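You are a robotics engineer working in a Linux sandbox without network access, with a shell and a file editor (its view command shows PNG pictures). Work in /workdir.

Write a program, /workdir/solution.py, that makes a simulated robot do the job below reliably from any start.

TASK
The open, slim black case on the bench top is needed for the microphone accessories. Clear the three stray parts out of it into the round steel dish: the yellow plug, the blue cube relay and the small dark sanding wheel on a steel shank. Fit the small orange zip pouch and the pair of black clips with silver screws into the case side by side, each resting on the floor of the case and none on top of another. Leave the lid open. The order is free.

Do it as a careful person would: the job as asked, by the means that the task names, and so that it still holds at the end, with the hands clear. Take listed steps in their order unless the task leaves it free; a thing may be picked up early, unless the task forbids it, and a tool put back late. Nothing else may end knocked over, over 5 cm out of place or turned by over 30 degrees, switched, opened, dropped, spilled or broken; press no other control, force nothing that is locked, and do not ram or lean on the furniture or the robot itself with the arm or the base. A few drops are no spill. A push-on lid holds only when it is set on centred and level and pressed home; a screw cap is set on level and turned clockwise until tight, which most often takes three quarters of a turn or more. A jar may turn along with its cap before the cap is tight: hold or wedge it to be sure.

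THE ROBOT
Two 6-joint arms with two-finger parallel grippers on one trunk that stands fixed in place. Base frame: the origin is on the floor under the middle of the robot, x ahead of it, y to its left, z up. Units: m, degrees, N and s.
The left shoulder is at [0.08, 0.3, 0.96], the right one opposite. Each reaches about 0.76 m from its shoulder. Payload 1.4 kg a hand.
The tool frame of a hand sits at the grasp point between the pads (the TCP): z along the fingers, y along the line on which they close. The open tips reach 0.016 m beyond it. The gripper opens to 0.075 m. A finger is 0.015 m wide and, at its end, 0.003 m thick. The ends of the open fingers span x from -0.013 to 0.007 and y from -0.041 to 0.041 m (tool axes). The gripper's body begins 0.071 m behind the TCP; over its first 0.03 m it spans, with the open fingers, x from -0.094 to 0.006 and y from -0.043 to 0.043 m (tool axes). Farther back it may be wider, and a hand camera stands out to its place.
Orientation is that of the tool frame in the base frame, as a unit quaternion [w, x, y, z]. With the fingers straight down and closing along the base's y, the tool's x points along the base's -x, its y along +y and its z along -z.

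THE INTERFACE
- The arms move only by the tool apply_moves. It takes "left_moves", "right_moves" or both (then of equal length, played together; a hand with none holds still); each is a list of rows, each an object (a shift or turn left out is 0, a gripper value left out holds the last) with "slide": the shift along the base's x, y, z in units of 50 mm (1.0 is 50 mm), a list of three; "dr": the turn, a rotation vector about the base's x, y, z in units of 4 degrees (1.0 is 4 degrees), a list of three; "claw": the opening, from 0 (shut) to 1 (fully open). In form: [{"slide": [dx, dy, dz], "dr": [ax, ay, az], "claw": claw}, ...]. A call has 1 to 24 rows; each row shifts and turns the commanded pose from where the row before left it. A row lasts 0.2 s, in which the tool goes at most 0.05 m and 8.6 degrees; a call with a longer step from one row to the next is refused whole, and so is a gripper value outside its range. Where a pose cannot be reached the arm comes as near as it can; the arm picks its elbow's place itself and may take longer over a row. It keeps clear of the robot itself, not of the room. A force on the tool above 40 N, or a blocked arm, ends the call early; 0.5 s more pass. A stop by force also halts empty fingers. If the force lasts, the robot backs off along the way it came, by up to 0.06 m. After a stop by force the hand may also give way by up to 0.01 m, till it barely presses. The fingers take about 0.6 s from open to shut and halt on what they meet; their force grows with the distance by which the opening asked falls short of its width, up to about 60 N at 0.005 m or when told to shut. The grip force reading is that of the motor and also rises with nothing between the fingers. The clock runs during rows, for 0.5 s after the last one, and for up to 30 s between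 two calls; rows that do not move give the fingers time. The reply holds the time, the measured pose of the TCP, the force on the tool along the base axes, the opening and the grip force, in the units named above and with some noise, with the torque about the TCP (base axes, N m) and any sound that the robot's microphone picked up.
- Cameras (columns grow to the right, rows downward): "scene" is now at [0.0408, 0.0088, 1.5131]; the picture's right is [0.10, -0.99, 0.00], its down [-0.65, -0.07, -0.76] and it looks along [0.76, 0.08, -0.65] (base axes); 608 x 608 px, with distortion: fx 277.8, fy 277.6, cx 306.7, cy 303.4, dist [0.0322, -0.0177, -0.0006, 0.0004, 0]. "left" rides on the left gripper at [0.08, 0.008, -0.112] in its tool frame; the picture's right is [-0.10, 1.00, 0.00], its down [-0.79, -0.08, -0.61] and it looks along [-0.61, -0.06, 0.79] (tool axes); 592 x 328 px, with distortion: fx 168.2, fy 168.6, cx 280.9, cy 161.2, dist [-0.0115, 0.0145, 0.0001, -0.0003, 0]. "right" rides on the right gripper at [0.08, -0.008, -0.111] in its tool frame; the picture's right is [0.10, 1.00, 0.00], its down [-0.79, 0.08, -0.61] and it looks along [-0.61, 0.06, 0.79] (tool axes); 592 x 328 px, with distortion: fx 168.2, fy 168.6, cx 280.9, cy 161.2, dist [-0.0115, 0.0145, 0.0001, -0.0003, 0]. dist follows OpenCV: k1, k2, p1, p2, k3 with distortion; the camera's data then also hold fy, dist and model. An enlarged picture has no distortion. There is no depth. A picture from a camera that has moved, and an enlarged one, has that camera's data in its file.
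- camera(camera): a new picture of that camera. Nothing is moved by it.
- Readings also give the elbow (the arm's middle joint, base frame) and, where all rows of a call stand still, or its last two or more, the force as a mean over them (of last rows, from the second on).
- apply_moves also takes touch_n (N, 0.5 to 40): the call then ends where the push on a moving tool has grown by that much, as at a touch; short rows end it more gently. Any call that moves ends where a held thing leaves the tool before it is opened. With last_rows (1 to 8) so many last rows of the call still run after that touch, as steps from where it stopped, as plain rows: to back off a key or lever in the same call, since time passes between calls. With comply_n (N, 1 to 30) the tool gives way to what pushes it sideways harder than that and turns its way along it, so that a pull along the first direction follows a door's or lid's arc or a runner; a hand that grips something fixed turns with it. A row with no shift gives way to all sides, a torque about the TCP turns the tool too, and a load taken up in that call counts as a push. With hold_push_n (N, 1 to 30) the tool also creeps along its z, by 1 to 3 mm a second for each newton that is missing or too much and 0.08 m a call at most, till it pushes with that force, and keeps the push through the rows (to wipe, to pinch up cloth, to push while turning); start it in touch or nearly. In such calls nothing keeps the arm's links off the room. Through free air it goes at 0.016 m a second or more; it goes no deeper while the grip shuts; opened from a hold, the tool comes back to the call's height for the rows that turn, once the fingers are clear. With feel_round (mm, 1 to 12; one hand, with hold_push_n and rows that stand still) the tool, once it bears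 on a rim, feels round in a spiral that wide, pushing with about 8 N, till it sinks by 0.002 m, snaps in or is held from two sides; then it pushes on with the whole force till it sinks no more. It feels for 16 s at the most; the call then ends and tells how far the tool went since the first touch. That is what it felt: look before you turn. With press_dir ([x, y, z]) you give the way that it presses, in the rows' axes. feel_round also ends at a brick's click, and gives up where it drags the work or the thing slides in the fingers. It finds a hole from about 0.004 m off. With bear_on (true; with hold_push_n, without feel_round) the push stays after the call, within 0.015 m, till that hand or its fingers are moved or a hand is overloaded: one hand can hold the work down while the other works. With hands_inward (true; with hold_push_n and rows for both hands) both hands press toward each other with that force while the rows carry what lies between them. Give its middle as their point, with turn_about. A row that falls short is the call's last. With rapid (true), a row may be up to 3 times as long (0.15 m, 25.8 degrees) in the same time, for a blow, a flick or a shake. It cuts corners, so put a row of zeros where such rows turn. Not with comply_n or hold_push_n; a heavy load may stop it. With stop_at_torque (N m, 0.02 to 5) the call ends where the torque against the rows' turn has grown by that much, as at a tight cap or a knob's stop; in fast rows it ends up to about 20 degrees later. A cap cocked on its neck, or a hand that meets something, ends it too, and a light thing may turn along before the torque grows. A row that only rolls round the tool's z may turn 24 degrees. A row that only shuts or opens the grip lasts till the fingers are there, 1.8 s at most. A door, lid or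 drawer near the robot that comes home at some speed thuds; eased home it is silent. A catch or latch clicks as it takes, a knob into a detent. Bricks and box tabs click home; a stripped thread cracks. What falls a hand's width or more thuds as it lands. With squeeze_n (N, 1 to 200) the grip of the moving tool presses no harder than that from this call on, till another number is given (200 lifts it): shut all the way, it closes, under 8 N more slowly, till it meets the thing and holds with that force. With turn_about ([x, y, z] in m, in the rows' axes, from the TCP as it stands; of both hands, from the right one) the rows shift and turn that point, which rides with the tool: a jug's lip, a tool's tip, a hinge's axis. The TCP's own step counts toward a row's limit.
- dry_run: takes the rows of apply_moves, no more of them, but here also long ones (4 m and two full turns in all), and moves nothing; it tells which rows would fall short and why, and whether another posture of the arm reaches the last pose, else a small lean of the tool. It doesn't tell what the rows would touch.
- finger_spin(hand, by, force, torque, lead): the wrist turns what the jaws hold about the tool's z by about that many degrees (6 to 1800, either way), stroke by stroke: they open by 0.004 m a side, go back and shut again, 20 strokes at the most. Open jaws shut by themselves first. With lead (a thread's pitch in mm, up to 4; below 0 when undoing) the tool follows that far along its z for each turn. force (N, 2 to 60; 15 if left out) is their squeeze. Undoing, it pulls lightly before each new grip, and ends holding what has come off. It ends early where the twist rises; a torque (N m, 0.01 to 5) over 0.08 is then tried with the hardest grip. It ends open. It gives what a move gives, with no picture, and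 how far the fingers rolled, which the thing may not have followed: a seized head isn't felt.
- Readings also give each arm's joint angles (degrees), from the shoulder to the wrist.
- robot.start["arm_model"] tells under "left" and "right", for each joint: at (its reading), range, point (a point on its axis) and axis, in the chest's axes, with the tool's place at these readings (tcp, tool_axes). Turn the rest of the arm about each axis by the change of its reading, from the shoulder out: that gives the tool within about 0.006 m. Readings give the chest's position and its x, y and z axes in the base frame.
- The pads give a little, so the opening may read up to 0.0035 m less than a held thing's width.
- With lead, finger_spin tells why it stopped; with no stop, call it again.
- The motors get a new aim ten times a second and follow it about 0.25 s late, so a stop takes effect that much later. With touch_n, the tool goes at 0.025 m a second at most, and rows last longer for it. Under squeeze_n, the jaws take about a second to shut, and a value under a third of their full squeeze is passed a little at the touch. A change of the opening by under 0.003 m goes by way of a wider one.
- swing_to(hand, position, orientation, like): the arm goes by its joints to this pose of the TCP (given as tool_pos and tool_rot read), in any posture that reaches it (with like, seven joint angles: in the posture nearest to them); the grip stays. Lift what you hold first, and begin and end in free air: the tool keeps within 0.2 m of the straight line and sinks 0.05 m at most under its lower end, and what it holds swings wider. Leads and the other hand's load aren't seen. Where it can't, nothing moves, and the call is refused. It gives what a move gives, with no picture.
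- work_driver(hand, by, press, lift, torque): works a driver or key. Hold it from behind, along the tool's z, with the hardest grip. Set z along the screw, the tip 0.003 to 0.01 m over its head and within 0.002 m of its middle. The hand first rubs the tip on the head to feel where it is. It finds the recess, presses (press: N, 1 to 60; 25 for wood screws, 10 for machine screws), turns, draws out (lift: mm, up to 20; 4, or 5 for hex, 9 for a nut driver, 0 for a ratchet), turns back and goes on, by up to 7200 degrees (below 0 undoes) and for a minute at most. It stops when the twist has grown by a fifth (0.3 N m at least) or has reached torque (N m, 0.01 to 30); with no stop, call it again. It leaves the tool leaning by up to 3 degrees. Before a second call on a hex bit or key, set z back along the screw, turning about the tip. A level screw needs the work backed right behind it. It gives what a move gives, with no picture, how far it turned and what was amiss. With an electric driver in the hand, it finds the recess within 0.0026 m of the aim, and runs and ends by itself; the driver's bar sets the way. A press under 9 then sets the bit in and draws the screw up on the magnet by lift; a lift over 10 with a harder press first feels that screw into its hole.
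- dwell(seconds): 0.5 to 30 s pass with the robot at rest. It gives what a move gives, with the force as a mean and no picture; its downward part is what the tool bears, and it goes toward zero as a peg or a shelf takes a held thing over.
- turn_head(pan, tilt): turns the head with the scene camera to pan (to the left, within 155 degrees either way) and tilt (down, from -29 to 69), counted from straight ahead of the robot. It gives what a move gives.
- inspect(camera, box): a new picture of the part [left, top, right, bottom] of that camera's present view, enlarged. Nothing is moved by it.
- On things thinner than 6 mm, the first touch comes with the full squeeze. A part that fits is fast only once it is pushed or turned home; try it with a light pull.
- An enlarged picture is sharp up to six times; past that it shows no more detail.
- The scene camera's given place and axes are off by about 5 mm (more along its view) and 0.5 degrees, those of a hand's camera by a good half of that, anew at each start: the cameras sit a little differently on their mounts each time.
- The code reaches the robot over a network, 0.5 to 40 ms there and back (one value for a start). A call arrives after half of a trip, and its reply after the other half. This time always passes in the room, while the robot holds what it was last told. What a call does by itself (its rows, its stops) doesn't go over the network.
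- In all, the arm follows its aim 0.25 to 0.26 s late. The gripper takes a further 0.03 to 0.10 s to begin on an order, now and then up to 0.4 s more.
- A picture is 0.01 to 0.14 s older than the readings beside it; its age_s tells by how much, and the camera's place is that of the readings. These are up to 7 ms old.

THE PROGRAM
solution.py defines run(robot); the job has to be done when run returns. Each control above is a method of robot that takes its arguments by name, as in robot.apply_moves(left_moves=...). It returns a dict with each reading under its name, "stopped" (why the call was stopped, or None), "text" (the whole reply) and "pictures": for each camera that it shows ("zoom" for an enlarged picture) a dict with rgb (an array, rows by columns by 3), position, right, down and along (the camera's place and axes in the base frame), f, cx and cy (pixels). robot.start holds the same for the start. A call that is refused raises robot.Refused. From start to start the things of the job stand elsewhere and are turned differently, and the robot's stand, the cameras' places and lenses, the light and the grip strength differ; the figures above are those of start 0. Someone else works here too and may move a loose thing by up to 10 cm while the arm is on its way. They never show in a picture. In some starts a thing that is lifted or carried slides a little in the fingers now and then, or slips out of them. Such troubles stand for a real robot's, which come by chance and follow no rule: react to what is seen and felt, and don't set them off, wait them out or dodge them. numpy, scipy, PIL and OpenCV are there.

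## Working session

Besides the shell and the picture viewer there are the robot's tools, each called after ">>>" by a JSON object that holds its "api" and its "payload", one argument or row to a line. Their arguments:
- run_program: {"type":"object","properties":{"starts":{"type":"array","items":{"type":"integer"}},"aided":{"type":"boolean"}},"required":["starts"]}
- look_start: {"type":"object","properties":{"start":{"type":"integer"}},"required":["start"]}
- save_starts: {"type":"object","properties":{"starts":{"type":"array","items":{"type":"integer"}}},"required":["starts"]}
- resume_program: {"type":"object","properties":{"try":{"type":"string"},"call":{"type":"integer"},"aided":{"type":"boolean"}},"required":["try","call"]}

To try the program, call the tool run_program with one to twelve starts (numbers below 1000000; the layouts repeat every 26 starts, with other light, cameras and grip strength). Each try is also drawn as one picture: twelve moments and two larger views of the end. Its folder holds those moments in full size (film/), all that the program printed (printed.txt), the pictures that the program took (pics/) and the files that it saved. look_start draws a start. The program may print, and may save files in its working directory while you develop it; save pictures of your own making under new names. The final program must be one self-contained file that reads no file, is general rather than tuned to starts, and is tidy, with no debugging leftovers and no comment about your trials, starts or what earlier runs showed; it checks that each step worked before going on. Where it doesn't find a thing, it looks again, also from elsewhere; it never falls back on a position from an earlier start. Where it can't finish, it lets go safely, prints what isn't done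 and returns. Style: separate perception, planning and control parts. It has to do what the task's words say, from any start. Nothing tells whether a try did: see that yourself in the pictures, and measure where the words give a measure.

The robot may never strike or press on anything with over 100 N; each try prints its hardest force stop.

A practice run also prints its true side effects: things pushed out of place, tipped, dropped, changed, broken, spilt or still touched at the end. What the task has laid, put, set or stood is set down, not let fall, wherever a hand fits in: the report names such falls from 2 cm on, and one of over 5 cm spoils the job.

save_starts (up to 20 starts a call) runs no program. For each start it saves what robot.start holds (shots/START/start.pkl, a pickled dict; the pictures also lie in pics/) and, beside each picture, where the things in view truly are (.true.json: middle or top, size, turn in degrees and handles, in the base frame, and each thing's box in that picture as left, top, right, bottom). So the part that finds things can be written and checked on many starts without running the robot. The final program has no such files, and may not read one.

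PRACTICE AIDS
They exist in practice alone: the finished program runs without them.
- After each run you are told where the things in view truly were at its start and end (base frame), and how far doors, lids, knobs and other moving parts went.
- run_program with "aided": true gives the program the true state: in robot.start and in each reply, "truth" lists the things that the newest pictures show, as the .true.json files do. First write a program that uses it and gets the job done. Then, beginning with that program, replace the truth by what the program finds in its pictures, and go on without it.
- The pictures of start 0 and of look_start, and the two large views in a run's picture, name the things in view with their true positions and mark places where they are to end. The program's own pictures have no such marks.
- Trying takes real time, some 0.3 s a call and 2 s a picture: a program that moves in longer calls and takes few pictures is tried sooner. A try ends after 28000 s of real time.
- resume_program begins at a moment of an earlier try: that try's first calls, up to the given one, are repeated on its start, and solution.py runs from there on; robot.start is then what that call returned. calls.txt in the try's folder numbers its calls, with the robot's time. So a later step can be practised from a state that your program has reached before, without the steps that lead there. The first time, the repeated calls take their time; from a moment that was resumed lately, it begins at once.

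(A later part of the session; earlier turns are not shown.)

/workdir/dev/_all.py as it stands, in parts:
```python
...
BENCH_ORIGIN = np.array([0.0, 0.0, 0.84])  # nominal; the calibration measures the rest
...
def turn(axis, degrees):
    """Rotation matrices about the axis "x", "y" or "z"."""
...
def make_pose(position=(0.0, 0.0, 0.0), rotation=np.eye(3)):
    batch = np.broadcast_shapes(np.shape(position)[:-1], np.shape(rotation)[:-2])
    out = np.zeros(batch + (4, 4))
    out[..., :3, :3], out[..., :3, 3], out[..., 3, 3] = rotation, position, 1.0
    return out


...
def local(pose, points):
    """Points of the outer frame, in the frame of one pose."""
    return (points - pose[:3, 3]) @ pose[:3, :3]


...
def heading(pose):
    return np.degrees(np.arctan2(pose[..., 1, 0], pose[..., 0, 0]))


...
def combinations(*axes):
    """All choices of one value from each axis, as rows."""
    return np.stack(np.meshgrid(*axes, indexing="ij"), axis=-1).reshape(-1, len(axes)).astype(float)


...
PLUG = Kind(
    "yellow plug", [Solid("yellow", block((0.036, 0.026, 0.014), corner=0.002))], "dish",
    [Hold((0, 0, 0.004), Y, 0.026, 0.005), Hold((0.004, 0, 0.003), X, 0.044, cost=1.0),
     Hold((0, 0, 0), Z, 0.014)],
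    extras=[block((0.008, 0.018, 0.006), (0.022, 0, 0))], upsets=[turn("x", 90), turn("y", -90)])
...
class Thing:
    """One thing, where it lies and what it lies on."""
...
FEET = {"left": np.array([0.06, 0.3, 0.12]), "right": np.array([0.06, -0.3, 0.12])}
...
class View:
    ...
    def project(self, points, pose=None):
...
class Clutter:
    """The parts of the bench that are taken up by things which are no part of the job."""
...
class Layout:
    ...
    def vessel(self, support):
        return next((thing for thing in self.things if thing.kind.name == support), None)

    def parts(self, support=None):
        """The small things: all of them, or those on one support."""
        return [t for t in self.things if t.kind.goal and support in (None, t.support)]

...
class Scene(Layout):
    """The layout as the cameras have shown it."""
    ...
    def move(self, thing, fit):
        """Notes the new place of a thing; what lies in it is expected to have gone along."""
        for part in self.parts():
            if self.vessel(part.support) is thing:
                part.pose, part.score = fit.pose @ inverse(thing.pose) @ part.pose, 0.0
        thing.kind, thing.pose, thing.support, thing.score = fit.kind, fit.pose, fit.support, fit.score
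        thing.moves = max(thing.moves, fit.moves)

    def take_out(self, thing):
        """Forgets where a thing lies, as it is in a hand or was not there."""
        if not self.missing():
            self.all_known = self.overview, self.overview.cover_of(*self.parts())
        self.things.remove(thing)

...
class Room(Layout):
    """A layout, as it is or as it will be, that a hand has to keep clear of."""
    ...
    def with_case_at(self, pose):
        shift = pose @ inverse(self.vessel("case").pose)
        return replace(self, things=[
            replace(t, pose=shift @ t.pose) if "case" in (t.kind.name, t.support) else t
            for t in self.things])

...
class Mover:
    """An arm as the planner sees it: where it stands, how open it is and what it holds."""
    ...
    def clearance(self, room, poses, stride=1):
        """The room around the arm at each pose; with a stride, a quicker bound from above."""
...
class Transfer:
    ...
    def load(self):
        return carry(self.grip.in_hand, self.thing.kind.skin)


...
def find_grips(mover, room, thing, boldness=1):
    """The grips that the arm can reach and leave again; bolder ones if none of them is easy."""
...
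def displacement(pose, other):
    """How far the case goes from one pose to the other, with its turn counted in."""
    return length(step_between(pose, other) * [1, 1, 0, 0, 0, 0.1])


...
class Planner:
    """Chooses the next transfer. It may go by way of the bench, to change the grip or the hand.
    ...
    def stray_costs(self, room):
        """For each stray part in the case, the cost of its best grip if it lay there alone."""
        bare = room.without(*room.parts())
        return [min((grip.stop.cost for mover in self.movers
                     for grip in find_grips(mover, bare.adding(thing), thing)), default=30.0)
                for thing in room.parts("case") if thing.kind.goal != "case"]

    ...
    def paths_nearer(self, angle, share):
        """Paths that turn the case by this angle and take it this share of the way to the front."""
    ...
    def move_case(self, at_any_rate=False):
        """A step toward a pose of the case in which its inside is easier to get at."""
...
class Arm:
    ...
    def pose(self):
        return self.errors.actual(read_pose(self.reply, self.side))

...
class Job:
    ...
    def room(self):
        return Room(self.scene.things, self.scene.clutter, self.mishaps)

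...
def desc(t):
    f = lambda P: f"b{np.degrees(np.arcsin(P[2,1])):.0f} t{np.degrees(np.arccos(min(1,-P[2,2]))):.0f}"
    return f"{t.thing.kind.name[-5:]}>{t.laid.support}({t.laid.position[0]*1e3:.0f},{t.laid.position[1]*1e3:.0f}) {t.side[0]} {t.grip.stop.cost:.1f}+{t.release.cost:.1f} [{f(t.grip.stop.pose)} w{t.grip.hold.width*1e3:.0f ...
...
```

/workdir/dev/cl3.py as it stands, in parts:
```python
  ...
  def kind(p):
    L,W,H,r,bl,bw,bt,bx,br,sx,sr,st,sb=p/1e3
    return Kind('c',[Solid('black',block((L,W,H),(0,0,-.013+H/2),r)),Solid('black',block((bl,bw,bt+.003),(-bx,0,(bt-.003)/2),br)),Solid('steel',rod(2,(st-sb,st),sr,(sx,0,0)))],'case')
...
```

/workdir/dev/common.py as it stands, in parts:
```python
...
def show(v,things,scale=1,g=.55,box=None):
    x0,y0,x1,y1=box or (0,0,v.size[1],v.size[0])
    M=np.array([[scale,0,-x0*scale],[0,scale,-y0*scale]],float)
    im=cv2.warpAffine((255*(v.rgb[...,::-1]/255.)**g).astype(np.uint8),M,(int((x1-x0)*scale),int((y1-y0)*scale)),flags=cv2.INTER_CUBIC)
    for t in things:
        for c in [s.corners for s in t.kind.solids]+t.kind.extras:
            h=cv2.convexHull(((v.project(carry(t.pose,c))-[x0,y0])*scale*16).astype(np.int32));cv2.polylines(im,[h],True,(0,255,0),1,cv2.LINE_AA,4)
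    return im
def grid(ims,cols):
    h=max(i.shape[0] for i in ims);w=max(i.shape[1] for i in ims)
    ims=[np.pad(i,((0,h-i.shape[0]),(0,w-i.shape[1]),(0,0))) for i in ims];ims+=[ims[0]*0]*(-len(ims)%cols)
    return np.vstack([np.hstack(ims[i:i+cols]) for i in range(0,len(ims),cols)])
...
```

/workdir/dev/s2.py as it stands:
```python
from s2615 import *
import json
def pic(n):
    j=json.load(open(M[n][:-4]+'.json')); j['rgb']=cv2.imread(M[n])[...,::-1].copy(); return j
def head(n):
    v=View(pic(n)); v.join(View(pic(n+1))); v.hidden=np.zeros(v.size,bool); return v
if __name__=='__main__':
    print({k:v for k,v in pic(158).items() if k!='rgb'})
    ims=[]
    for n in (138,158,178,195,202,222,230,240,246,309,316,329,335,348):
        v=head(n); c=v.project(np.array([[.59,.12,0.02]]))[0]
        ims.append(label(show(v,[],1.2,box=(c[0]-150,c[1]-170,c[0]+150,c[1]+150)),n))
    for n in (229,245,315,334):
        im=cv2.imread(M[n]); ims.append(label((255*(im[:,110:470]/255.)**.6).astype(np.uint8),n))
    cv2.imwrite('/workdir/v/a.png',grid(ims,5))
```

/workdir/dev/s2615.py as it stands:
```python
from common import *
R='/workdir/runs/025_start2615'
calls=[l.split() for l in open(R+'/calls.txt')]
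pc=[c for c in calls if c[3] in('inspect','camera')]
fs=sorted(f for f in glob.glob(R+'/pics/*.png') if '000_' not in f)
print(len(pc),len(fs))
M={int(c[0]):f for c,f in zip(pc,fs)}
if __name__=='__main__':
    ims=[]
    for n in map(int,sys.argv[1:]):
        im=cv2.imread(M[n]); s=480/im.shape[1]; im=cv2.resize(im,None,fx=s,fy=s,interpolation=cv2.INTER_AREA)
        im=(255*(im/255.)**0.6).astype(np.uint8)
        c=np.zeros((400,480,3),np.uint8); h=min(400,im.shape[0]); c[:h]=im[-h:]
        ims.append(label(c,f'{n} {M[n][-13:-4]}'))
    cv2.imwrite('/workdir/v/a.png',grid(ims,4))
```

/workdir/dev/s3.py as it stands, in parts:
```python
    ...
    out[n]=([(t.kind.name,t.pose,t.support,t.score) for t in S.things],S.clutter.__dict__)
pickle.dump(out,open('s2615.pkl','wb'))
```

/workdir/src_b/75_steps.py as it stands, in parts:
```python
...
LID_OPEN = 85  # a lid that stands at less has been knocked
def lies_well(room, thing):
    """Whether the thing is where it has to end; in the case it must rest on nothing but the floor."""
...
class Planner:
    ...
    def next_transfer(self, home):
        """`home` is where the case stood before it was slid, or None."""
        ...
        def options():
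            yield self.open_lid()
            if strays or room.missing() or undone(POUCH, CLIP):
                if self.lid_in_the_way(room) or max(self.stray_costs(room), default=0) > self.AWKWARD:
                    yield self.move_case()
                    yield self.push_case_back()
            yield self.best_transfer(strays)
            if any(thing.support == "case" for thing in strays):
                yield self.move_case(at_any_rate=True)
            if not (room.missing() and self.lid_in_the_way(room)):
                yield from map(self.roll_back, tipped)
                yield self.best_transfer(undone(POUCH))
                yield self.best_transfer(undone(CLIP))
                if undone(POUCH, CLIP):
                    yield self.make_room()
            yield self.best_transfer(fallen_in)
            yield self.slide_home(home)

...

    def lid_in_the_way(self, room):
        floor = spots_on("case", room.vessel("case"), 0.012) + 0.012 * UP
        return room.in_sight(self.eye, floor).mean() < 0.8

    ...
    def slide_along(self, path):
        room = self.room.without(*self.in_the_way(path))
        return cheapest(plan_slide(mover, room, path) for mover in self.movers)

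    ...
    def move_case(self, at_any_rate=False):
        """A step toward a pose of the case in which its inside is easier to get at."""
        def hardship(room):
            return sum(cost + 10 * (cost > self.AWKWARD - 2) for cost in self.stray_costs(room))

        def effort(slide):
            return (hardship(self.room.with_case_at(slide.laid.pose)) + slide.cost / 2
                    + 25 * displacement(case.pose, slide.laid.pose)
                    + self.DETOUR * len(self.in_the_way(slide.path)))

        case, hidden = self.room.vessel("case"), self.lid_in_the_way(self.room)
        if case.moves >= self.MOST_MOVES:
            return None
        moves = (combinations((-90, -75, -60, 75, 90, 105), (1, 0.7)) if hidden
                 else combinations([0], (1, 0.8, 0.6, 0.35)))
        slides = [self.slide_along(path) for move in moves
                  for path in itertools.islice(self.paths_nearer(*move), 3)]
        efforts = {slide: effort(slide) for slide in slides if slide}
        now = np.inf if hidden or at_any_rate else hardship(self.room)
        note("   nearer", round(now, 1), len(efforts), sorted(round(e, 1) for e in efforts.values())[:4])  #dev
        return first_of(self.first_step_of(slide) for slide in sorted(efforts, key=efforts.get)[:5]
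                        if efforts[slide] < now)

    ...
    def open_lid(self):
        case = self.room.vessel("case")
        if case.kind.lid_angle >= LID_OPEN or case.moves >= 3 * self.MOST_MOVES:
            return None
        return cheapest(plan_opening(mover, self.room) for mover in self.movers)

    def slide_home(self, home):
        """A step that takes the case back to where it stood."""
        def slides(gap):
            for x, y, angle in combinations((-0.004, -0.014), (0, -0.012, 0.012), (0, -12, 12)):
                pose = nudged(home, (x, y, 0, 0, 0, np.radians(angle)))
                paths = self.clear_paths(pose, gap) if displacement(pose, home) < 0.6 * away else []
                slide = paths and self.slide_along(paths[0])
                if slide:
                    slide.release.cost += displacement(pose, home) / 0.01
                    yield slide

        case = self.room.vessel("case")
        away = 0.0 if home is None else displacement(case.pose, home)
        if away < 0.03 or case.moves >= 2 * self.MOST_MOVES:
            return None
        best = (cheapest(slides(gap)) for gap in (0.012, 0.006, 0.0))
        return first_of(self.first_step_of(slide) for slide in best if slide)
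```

```bash
cd /workdir/dev; cat > s4.py <<'E'
from s2 import *
D=pickle.load(open('s2615.pkl','rb'))
def room_at(n):
    T,cl=D[n]; C=Clutter(); C.__dict__.update(cl)
    return Room([Thing(KINDS[k],p,s,sc) for k,p,s,sc in T],C)
EYE=np.array([0.0352,0.0043,1.5023])-BENCH_ORIGIN
def planner(R,seed=0): return Planner([Mover(k,make_pose()) for k in FEET],R,EYE,np.random.default_rng(seed))
if __name__=='__main__':
    v=head(183); c=v.project(np.array([[.57,.12,0.04]]))[0]
    im=cv2.imread(M[182]); v2=head(316)
    cv2.imwrite('/workdir/v/a.png',grid([show(v,[],2,box=(c[0]-150,c[1]-170,c[0]+150,c[1]+150)),cv2.resize((255*(im[:,110:470]/255.)**.6).astype(np.uint8),None,fx=2,fy=2)],2))
    for n in (158,309,329,348):
        R=room_at(n); P=planner(R); p=[t for t in R.things if t.kind is PLUG][0]; c=R.vessel('case')
        for m in P.movers:
            t=time.time(); G=sorted(find_grips(m,R,p),key=lambda g:g.stop.cost)
            print(n,m.side,len(G),round(time.time()-t,1),[(round(g.stop.cost,1),g.hold.width,g.stop.opening,int(g.pitch),round(float(replace(m,opening=g.stop.opening).clearance(R,g.stop.pose[None])[0])*1e3,1)) for g in G[:4]])
    R=room_at(158); P=planner(R); print(P.stray_costs(R)); t=time.time(); s=P.move_case(); print(desc(s),s.grip.hold,local(R.vessel('case').pose,s.grip.stop.pose[None,:3,3])*1e3,s.grip.stop.opening,s.grip.pitch,time.time()-t)
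E
time python3 s4.py
```

```text
140 140
158 left 15 0.1 [(np.float64(1.5), 0.026, 0.037, -20, 4.7), (np.float64(1.8), 0.026, 0.037, -25, 4.4), (np.float64(2.3), 0.026, 0.037, -30, 3.4), (np.float64(2.5), 0.026, 0.037, -35, 3.4)]
158 right 5 0.1 [(np.float64(3.5), 0.026, 0.037, -45, 3.6), (np.float64(3.9), 0.026, 0.037, -40, 3.1), (np.float64(4.2), 0.026, 0.037, -50, 3.6), (np.float64(5.5), 0.026, 0.037, -55, 2.9)]
309 left 1 0.2 [(np.float64(9.6), 0.026, 0.055999999999999994, 0, 3.7)]
309 right 0 0.1 []
329 left 0 0.2 []
329 right 0 0.1 []
348 left 0 0.2 []
348 right 0 0.1 []
[np.float64(1.462016238816091), np.float64(2.2879832461369354), np.float64(2.520981401153021)]Traceback (most recent call last):
  File "/workdir/dev/s4.py", line 17, in <module>
    R=room_at(158); P=planner(R); print(P.stray_costs(R)); t=time.time(); s=P.move_case(); print(desc(s),s.grip.hold,local(R.vessel('case').pose,s.grip.stop.pose[None,:3,3])*1e3,s.grip.stop.opening,s.grip.pitch,time.time()-t)
                                                                                                 ~~~~^^^
  File "/workdir/dev/_all.py", line 2612, in desc
    return f"{t.thing.kind.name[-5:]}>{t.laid.support}({t.laid.position[0]*1e3:.0f},{t.laid.position[1]*1e3:.0f}) {t.side[0]} {t.grip.stop.cost:.1f}+{t.release.cost:.1f} [{f(t.grip.stop.pose)} w{t.grip.hold.width*1e3:.0f}|{f(t.release.pose)}]"
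              ^^^^^^^
AttributeError: 'NoneType' object has no attribute 'thing'

real	0m29.445s
user	0m35.023s
sys	0m0.127s
```

View /workdir/v/a.png

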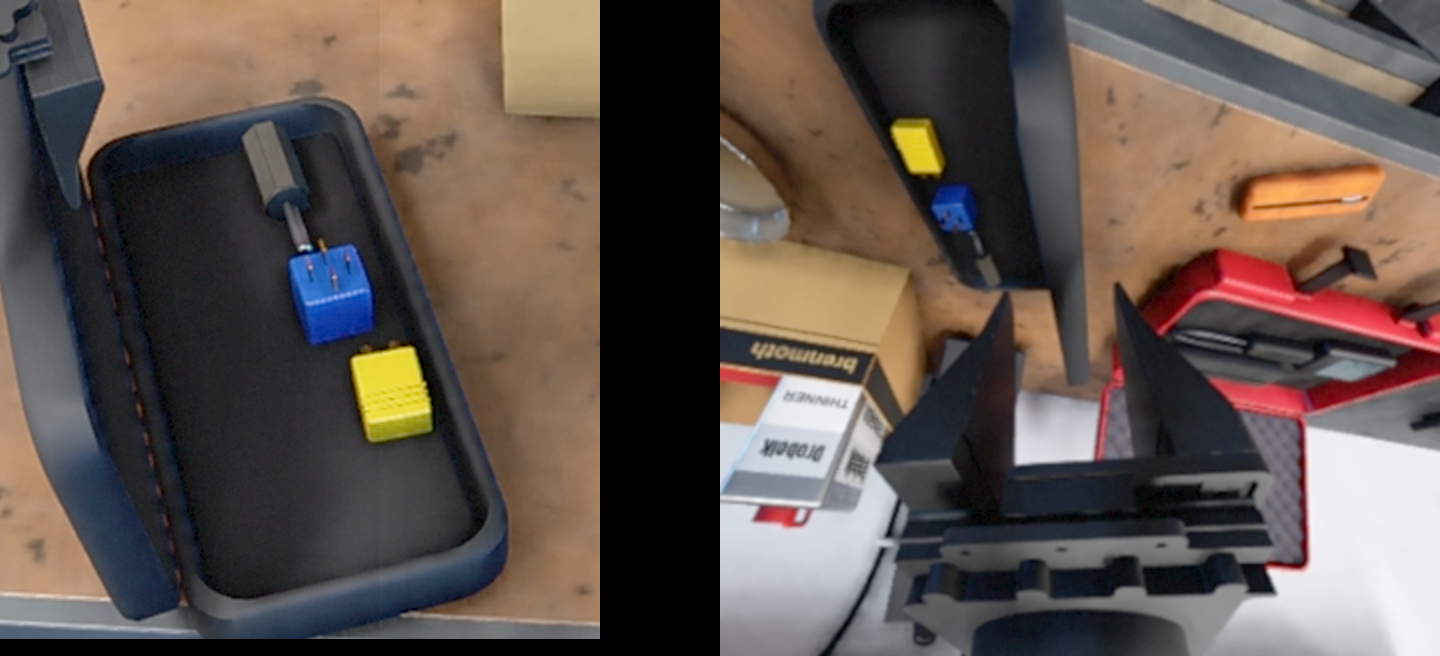

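```bash
cd /workdir/dev; cat > s5.py <<'E'
from s4 import *
v=head(165); c=v.project(np.array([[.57,.10,0.04]]))[0]
im=cv2.imread(M[164])
cv2.imwrite('/workdir/v/a.png',grid([show(v,[],2,box=(c[0]-150,c[1]-170,c[0]+200,c[1]+150)),cv2.resize((255*(im[:,110:470]/255.)**.6).astype(np.uint8),None,fx=2,fy=2)],2))
R=room_at(329); P=planner(R); c=R.vessel('case')
for a in (-50,-35,-18,0,18):
  for sh in (1,):
    t=time.time(); o=[]
    for path in P.paths_nearer(a,sh):
        o.append((round(path[-1][0,3]*1e3),round(path[-1][1,3]*1e3),round(float(P.stray_costs(R.with_case_at(path[-1]))[0]),1)))
    print(a,sh,o,round(time.time()-t,1))
E
time python3 s5.py
```

```text
140 140
-50 1 [(561, 135, 2.8), (561, 115, 2.8), (561, 155, 2.8), (561, 95, 2.8), (561, 175, 2.8), (561, 195, 2.8)] 1.0
-35 1 [(561, 135, 2.7), (561, 115, 2.7), (561, 155, 2.8), (561, 95, 2.8), (561, 175, 2.8), (561, 75, 2.9), (561, 195, 2.8)] 1.1
-18 1 [(557, 135, 3.4), (557, 115, 3.8), (557, 155, 3.2), (557, 95, 7.3), (557, 175, 3.0), (557, 75, 6.3), (557, 55, 5.5)] 1.3
0 1 [(562, 115, 30.0), (562, 95, 30.0), (562, 75, 30.0), (562, 55, 30.0)] 1.0
18 1 [(555, 135, 30.0), (555, 115, 30.0), (555, 155, 30.0), (555, 95, 30.0), (555, 175, 30.0), (555, 75, 30.0), (555, 195, 30.0), (555, 55, 30.0)] 1.9
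real	0m6.952s
user	0m13.294s
sys	0m0.142s
```

View /workdir/v/a.png

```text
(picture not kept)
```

```bash
cd /workdir; sed -n 46,205p src/80_control.py; sed -n 105,158p src/50_locate.py
```

```text
        self.mount = self.given_mount
        self.errors = ArmErrors(side)
        self.squeezing = False
        self.mirror = np.array([1, 1, 1, 1, 1, 1] if side == "left" else [-1, 1, 1, 1, -1, -1])

    @property
    def pose(self):
        return self.errors.actual(read_pose(self.reply, self.side))

    @property
    def aim(self):
        return self.errors.actual(self.command)

    @property
    def opening(self):
        return self.reply[self.side + "_opening"]

    @property
    def mover(self):
        return Mover(self.side, self.errors.stand(), self.opening)

    def posture(self, joints):
        """The pose at these angles of the left arm, or at their mirror image for the right."""
        return self.mover.poses(self.mirror * np.array(joints, float))

    def play(self, rows, **options):
        """Runs rows and keeps track of the commanded pose, from which the next rows will count."""
        try:
            self.reply = self.robot.apply_moves(**{self.side + "_moves": rows}, **options)
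        except self.robot.Refused as refusal:
            raise Setback(f"a move of the {self.side} arm was refused") from refusal
        read = read_pose(self.reply, self.side)
        short = re.search(r"out of reach.*?row (\d+).*short by ([\d.]+) m and ([\d.]+) deg",
                          self.reply["text"])
        done, metres, degrees = map(float, short.groups()) if short else (len(rows), 0.0, 0.0)
        for row in rows[:int(done)]:
            self.command = nudged(self.command, ROW_UNITS * (row["slide"] + row["dr"]))
        lag = step_between(self.command, read).reshape(2, 3)
        lost = np.minimum([metres, np.radians(degrees)] / (length(lag) + 1e-9), 1.0)
        if short or self.reply["stopped"] or (length(lag) > [0.02, 0.08]).any(): note("STOP", length(lag) * [1e3, 57], self.reply["stopped"], short and short.group(0)[-60:])  #dev
        self.command = nudged(self.command, (lost[:, None] * lag).ravel())
        if self.reply["stopped"]:
            self.command = read
        if self.reply["stopped"] or done < len(rows) or metres > 0.01:
            raise Setback(f"the {self.side} arm stopped short")

    def trails_by(self, metres, degrees):
        """Whether the arm is farther from its command than this, in its place or in its turn."""
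        lag = step_between(self.command, read_pose(self.reply, self.side))
        return (length(lag.reshape(2, 3)) > [metres, np.radians(degrees)]).any()

    def check_command(self):
        """At rest in free air the arm is near its command; if not, the count has gone astray."""
        if self.trails_by(0.009, 2.0):
            note("RESYNC", step_between(self.command, read_pose(self.reply, self.side)) * np.repeat([1e3, 57], 3))  #dev
            self.command = read_pose(self.reply, self.side)

    def send(self, commands):
        """Runs through these poses, which are given as the arm would read them."""
        rows = []
        for before, command in itertools.pairwise([self.command, *commands]):
            slide, spin = (step_between(before, command) / ROW_UNITS).reshape(2, 3)
            count = int(max(length(slide) / 0.95, length(spin) / 2.1)) + 1
            rows += [{"slide": (slide / count).tolist(), "dr": (spin / count).tolist()}] * count
        for first in range(0, len(rows), ROWS_A_CALL):
            self.play(rows[first:first + ROWS_A_CALL])

    def follow(self, way, stride=2):
        self.send([self.errors.reading(pose) for pose in way[::-stride][::-1]])

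    def move_straight(self, pose, pace=0.008):
        self.follow(line_between(self.pose, pose, pace)[1:], stride=1)

    def settle(self, pose, aside=0.0012, height=0.0015):
        """Shifts the command until the soft arm is this near to the pose, or bears on something.
        Returns how far from the pose it has come to rest."""
        aim = self.errors.reading(pose)
        for _ in range(5):
            miss = pose[:3, 3] - self.pose[:3, 3]
            off_level = np.abs(miss[2] - 0.0005) > height
            bent = length(step_between(self.command, read_pose(self.reply, self.side))[3:])
            if bent > np.radians(1.7) or (length(miss[:2]) < aside and not off_level):
                break
            lead = self.command[:3, 3] - aim[:3, 3] + miss * [0.9, 0.9, 0.6 * off_level]
            self.send([shifted(aim, np.clip(lead, [-0.008, -0.008, -0.011], [0.008, 0.008, 0.013]))])
        note("   settle", _, "miss", (pose - self.pose)[:3, 3] * 1e3, "lead", (self.command - aim)[:3, 3] * 1e3, "bent", np.degrees(bent).round(1), "elbow", arm_joints(self.side, aim)[2].round())  #dev
        return length(pose[:3, 3] - self.pose[:3, 3])

    def drag(self, way):
        """Follows a way slowly, overshoots by as much as the load holds the arm back, and eases off."""
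        self.follow(np.concatenate([line_between(*pair, 0.006)[1:]
                                    for pair in itertools.pairwise(way)]), stride=1)
        aim, lead = self.command, np.zeros(3)
        for _ in range(3):
            miss = (way[-1] - self.pose)[:3, 3] * [1, 1, 0]
            if length(miss) < 0.004:
                break
            lead = np.clip(lead + 0.8 * miss, -0.025, 0.025)
            self.send(line_between(self.command, shifted(aim, lead), 0.004))
        self.send([shifted(aim, (self.pose - way[-1])[:3, 3] * [1, 1, 0])])

    def open_to(self, width):
        self.play([dict(STILL, claw=float(min(width / FULL_OPENING, 1.0)))])
        self.squeezing = False

    def shut(self, squeeze):
        self.squeezing = True
        for _ in range(2):
            with suppress(Setback):
                return self.play([dict(STILL, claw=0.0)], squeeze_n=squeeze)

    def holds(self, width):
        note("   opening", round(self.opening * 1e3, 1), "of", width * 1e3, self.reply[self.side + "_grasp_force"])  #dev
        return max(width - 0.011, 0.003) < self.opening < width + 0.006

    def measure_mount(self):
        """By what step the camera sits off its given pose, as one look at the fingers tells."""
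        x, y = View(self.robot.start["pictures"][self.side]).centre.astype(int).tolist()
        reply = self.robot.inspect(camera=self.side, box=[x - 70, y - 50, x + 70, y + 28])
        view = View(reply["pictures"]["zoom"])
        view.pose = self.given_mount
        return find_fingers([view], self.opening)

    def look(self, pattern, load=()):
        """A view from the hand at its true pose. Each look teaches the arm more of its errors."""
        view = View(self.robot.camera(camera=self.side)["pictures"][self.side])
        read = view.pose @ inverse(self.given_mount)
        reach = 34 if len(self.errors.postures) < 3 else 12
        fix = pattern.locate(view, self.errors.actual(read), self.mount, reach)
        note("   fix", None if fix is None else (step_between(self.errors.actual(read), fix[0])[:3] * 1e3, np.sqrt(np.diag(fix[1]))[:3] * 1e3))  #dev
        if fix:
            self.errors.learn(read, *fix)
        tool = self.errors.actual(read)
        view.pose = tool @ self.mount
        view.hidden = grown(view.cover(*[carry(tool, piece)
                                         for piece in [*hand_pieces(self.opening), *load]]), 3)
        keep("hand", view.pose, np.packbits(view.hidden))  #dev
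        return view

    def look_closer(self, view, points):
        """An enlarged view of the part of a view that shows these points."""
        pixels = view.project(points)
        box = np.clip([pixels.min(axis=0) - 35, pixels.max(axis=0) + 35], 0, view.size[::-1])
        reply = self.robot.inspect(camera=self.side, box=box.ravel().astype(int).tolist())
        closer = View(reply["pictures"]["zoom"])
        closer.pose = view.pose
        closer.hidden = view.sample(~view.hidden, carry(view.pose, closer.all_rays)) < 0.99
        keep("hand", closer.pose, np.packbits(closer.hidden))  #dev
        return closer

    def bulk(self):
        """Convex pieces that hold the whole arm, with room to spare."""
        mover, cube = self.mover, combinations(*[(-1, 1)] * 3)
        joints = carry(mover.stand, arm_chain(self.side, mover.joints(self.pose))[1])
        hand = [*hand_pieces(self.opening), block((0.22, 0.07, 0.07), (0.012, 0, -0.122))]
        return [(points[:, None] + spare * cube).reshape(-1, 3) for points, spare in
                [(joints[k:k + 2], 0.055) for k in range(4)]
                + [(carry(self.pose, piece), 0.012) for piece in hand]]


        _, points, axes = arm_chain(self.side, joints)
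        tcp = read[:3, 3]

        def turning(about, through):
            return np.radians(np.hstack([np.cross(about, tcp - through), about]))

        def shifting(by):
            return np.hstack([by, np.zeros_like(by)])

        levers = np.cross(axes, (tcp + points[-1]) / 2 - points)[:, 2]
        return joints, np.vstack([
            shifting(self.SHIFT * np.eye(3)), self.TILT * turning(np.eye(3), self.MIDDLE),
            shifting(0.01 * (tcp - self.MIDDLE)[None]), shifting(0.002 * read[:3, :3].T),
            0.25 * turning(read[:3, :3].T, points[-1]),
            self.JOINT_OFFSETS[:, None] * turning(axes, points),
            (self.JOINT_SAG * levers)[:, None] * turning(axes, points)]).T

    def kinship(self, joints, effect):
        """The covariance of the error in one posture with the errors of all fixes."""
        near = np.exp(-0.5 * length((np.array(self.postures) - joints) / self.NEARBY) ** 2)
        unexplained = np.diag([0.0012] * 3 + [0.004] * 3) ** 2
        return effect @ np.vstack(self.effects).T + np.kron(near, unexplained)

    def learn(self, read, true, doubt):
        joints, effect = self.causes(read)
        self.postures.append(joints)
        self.effects.append(effect)
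        self.errors.append(step_between(read, true))
        self.doubts.append(2 * doubt + np.diag([0.0005] * 3 + [0.002] * 3) ** 2)
        gram = np.vstack([self.kinship(*fix) for fix in zip(self.postures, self.effects)])
        self.weights = np.linalg.solve(gram + block_diag(*self.doubts), np.ravel(self.errors))

    def stand(self):
        """The pose that takes the arm as it is read to where it truly stands."""
        if not self.errors:
            return make_pose()
        causes = np.vstack(self.effects).T @ self.weights
        middle = make_pose(self.MIDDLE)
        step = np.concatenate([self.SHIFT * causes[:3], np.radians(self.TILT * causes[3:6])])
        return nudged(middle, step) @ inverse(middle)

    def error(self, read):
        return self.kinship(*self.causes(read)) @ self.weights if self.errors else np.zeros(6)

    def actual(self, read):
        return nudged(read, self.error(read))

    def reading(self, true):
        read = true
        for _ in range(3):
            read = nudged(true, -self.error(read))
        return read
```

```bash
cd /workdir; python3 - <<'E'
p='src/75_steps.py'; s=open(p).read()
def rep(a,b):
    global s
    assert s.count(a)==1,a
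    s=s.replace(a,b)
rep("if self.lid_in_the_way(room) or max(self.stray_costs(room), default=0) > self.AWKWARD:",
    "if self.lid_in_the_way(room) or self.is_awkward(room):")
rep('''    def lid_in_the_way(self, room):''','''    def is_awkward(self, room):
        return max(self.stray_costs(room), default=0) > self.AWKWARD

    def lid_in_the_way(self, room):''')
rep('''        """A step toward a pose of the case in which its inside is easier to get at."""
''','''        """A step toward a pose of the case in which its inside is easier to get at. It is turned
        if its lid is in the way, or if a part at its wall can only be taken from another side."""
''')
rep('''        case, hidden = self.room.vessel("case"), self.lid_in_the_way(self.room)
        if case.moves >= self.MOST_MOVES:
            return None
        moves = (combinations((-90, -75, -60, 75, 90, 105), (1, 0.7)) if hidden
                 else combinations([0], (1, 0.8, 0.6, 0.35)))
        slides = [self.slide_along(path) for move in moves
                  for path in itertools.islice(self.paths_nearer(*move), 3)]
        efforts = {slide: effort(slide) for slide in slides if slide}
        now = np.inf if hidden or at_any_rate else hardship(self.room)
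''','''        def slides_by(angles, shares):
            paths = (path for move in combinations(angles, shares)
                     for path in itertools.islice(self.paths_nearer(*move), 3))
            return list(filter(None, map(self.slide_along, paths)))

        case, hidden = self.room.vessel("case"), self.lid_in_the_way(self.room)
        for_a_grip = not (hidden or at_any_rate)
        if case.moves >= self.MOST_MOVES * (2 if for_a_grip else 1):
            return None
        slides = (slides_by((-90, -75, -60, 75, 90, 105), (1, 0.7)) if hidden
                  else slides_by([0], (1, 0.8, 0.6, 0.35)))
        if for_a_grip and all(self.is_awkward(self.room.with_case_at(s.laid.pose)) for s in slides):
            slides += slides_by((-70, -50, -35, -18, 18, 35, 50, 70), (1, 0.5))
        efforts = {slide: effort(slide) for slide in slides}
        now = hardship(self.room) if for_a_grip else np.inf
''')
rep("case.kind.lid_angle >= LID_OPEN or case.moves >= 3 * self.MOST_MOVES","case.kind.lid_angle >= LID_OPEN or case.moves >= 4 * self.MOST_MOVES")
rep("if away < 0.03 or case.moves >= 2 * self.MOST_MOVES","if away < 0.03 or case.moves >= 3 * self.MOST_MOVES")
open(p,'w').write(s)
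E
cat dev/hook.py; sed -n '160,177p;204,210p;232,239p;318,328p' runs/025_start2615/calls.txt | awk '{printf "%s:%s ",$1,$2}'; echo
cd dev; cat > s6.py <<'E'
from s4 import *
def play(R,home,tag):
    S=Scene(); S.things=list(R.things); S.clutter=R.clutter
    for i in range(16):
        R=Room(S.things,S.clutter); t=time.time(); p=planner(R,i).next_transfer(home)
        print(tag,p and desc(p),p and round(heading(p.laid.pose)),round(time.time()-t),flush=True)
        if not p: break
        if p.thing.kind.goal: S.take_out(p.thing); S.things.append(replace(p.laid,score=1.))
        else:
            if home is None: home=p.thing.pose
            S.move(p.thing,p.laid)
    print(tag,'UNDONE',[t.kind.name for t in R.parts() if not lies_well(R,t)],home is not None and displacement(R.vessel('case').pose,home))
if __name__=='__main__':
    n=int(sys.argv[1]); R=room_at(n); R.vessel('case').moves=2
    for t in R.parts('dish'): t.moves=1
    play(R,make_pose((.639,.165,0),turn('z',79)),n)
E
export OMP_NUM_THREADS=1 OPENBLAS_NUM_THREADS=1; (timeout 170 python3 s6.py 329 > o1.txt 2>&1 &  timeout 170 python3 s6.py 309 > o2.txt 2>&1; wait); cat o1.txt o2.txt
```

```text
# ---- development hooks
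import pickle, time, traceback
PREV = []; LOG = []; LINES = []; T0 = [0.0]; TRUTH = [None]
np.set_printoptions(suppress=True, precision=1, linewidth=250)
def note(*a): LINES.append(f"[{sum(e[0] != 'keep' for e in LOG) - 1}] " + " ".join(str(x) for x in a).replace("array", "").replace("np.float64", "").replace("np.float32", ""))
def plain(x): return (x.kind.name, x.pose.copy(), x.support, x.score) if isinstance(x, Thing) else x
def keep(*a): LOG.append(("keep", [plain(x) for x in a], None))
def desc(t):
    f = lambda P: f"b{np.degrees(np.arcsin(P[2,1])):.0f} t{np.degrees(np.arccos(min(1,-P[2,2]))):.0f}"
    return f"{t.thing.kind.name[-5:]}>{t.laid.support}({t.laid.position[0]*1e3:.0f},{t.laid.position[1]*1e3:.0f}) {t.side[0]} {t.grip.stop.cost:.1f}+{t.release.cost:.1f} [{f(t.grip.stop.pose)} w{t.grip.hold.width*1e3:.0f}|{f(t.release.pose)}]"
def report(scene):
    keep("scene", *scene.things)
    now = [f"{t.kind.name[-5:].strip()}:{t.support[0]}({t.position[0]*1e3:.0f},{t.position[1]*1e3:.0f},{heading(t.pose):.0f}{'' if t.pose[2,2] > .9 else 'U'}){t.score:.2f}" for t in scene.things]
    new = [x for x in now if x not in PREV] + ["MISSING " + k.name for k in scene.missing()]; PREV[:] = now
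    if new: note("SCENE", *new)
class Logged:
    def __init__(s, r): s._r = r; s.start = r.start; s.Refused = r.Refused; LOG.append(("start", {}, r.start))
    def __getattr__(s, n):
        def f(**k):
            r = getattr(s._r, n)(**k); LOG.append((n, k, r))
            for key in r:
                if "sound" in key or "hear" in key: note("   SOUND", key, r[key])
            return r
        return f
_run = run
def run(robot):
    LOG.clear(); LINES.clear(); t = time.process_time(); w = time.time()
    import signal
    def late(*a): raise TimeoutError("watchdog")
    with suppress(Exception): signal.signal(signal.SIGVTALRM, late); signal.setitimer(signal.ITIMER_VIRTUAL, 1200)
    try: _run(Logged(robot))
    except Exception: note(traceback.format_exc()); print("CRASH", traceback.format_exc()[-600:])
    finally:
        note("cpu", round(time.process_time() - t), "wall", round(time.time() - w), "MB", __import__("resource").getrusage(0).ru_maxrss >> 10)
        open("notes.txt", "w").write("\n".join(LINES) + "\n"); pickle.dump(LOG, open("log.pkl", "wb"))
def _setback(self, *a): Exception.__init__(self, *a); note("SETBACK", *a)
Setback.__init__ = _setback
160:439.6 161:445.0 162:447.1 163:447.8 164:447.8 165:448.1 166:448.1 167:450.2 168:451.0 169:451.7 170:452.4 171:453.1 172:453.8 173:456.0 174:456.9 175:458.6 176:464.0 177:466.1 204:559.0 205:559.8 206:560.5 207:561.6 208:563.3 209:566.3 210:567.0 232:625.4 233:626.1 234:626.8 235:627.6 236:629.1 237:632.0 238:637.5 239:639.2 318:859.4 319:860.1 320:860.9 321:861.6 322:862.3 323:863.0 324:865.9 325:867.5 326:869.2 327:874.8 328:876.5 
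140 140
329 case>bench(563,135) r 0.7+0.7 [b-5 t35 w9|b-5 t35] 4 85
329  plug>bench(507,9) l 3.3+7.5 [b-5 t5 w44|b-9 t9] -12 3
Traceback (most recent call last):
  File "/workdir/dev/s6.py", line 16, in <module>
    play(R,make_pose((.639,.165,0),turn('z',79)),n)
    ~~~~^^^^^^^^^^^^^^^^^^^^^^^^^^^^^^^^^^^^^^^^^^^
  File "/workdir/dev/s6.py", line 8, in play
    if p.thing.kind.goal: S.take_out(p.thing); S.things.append(replace(p.laid,score=1.))
                          ~~~~~~~~~~^^^^^^^^^
  File "/workdir/dev/_all.py", line 978, in take_out
    self.all_known = self.overview, self.overview.cover_of(*self.parts())
                                    ^^^^^^^^^^^^^^^^^^^^^^
AttributeError: 'NoneType' object has no attribute 'cover_of'
140 140
309 case>bench(562,163) l 0.6+0.6 [b0 t35 w9|b0 t35] 3 87
309  plug>bench(491,42) l 1.5+7.2 [b-5 t7 w44|b-3 t5] -14 3
Traceback (most recent call last):
  File "/workdir/dev/s6.py", line 16, in <module>
    play(R,make_pose((.639,.165,0),turn('z',79)),n)
    ~~~~^^^^^^^^^^^^^^^^^^^^^^^^^^^^^^^^^^^^^^^^^^^
  File "/workdir/dev/s6.py", line 8, in play
    if p.thing.kind.goal: S.take_out(p.thing); S.things.append(replace(p.laid,score=1.))
                          ~~~~~~~~~~^^^^^^^^^
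  File "/workdir/dev/_all.py", line 978, in take_out
    self.all_known = self.overview, self.overview.cover_of(*self.parts())
                                    ^^^^^^^^^^^^^^^^^^^^^^
AttributeError: 'NoneType' object has no attribute 'cover_of'
```

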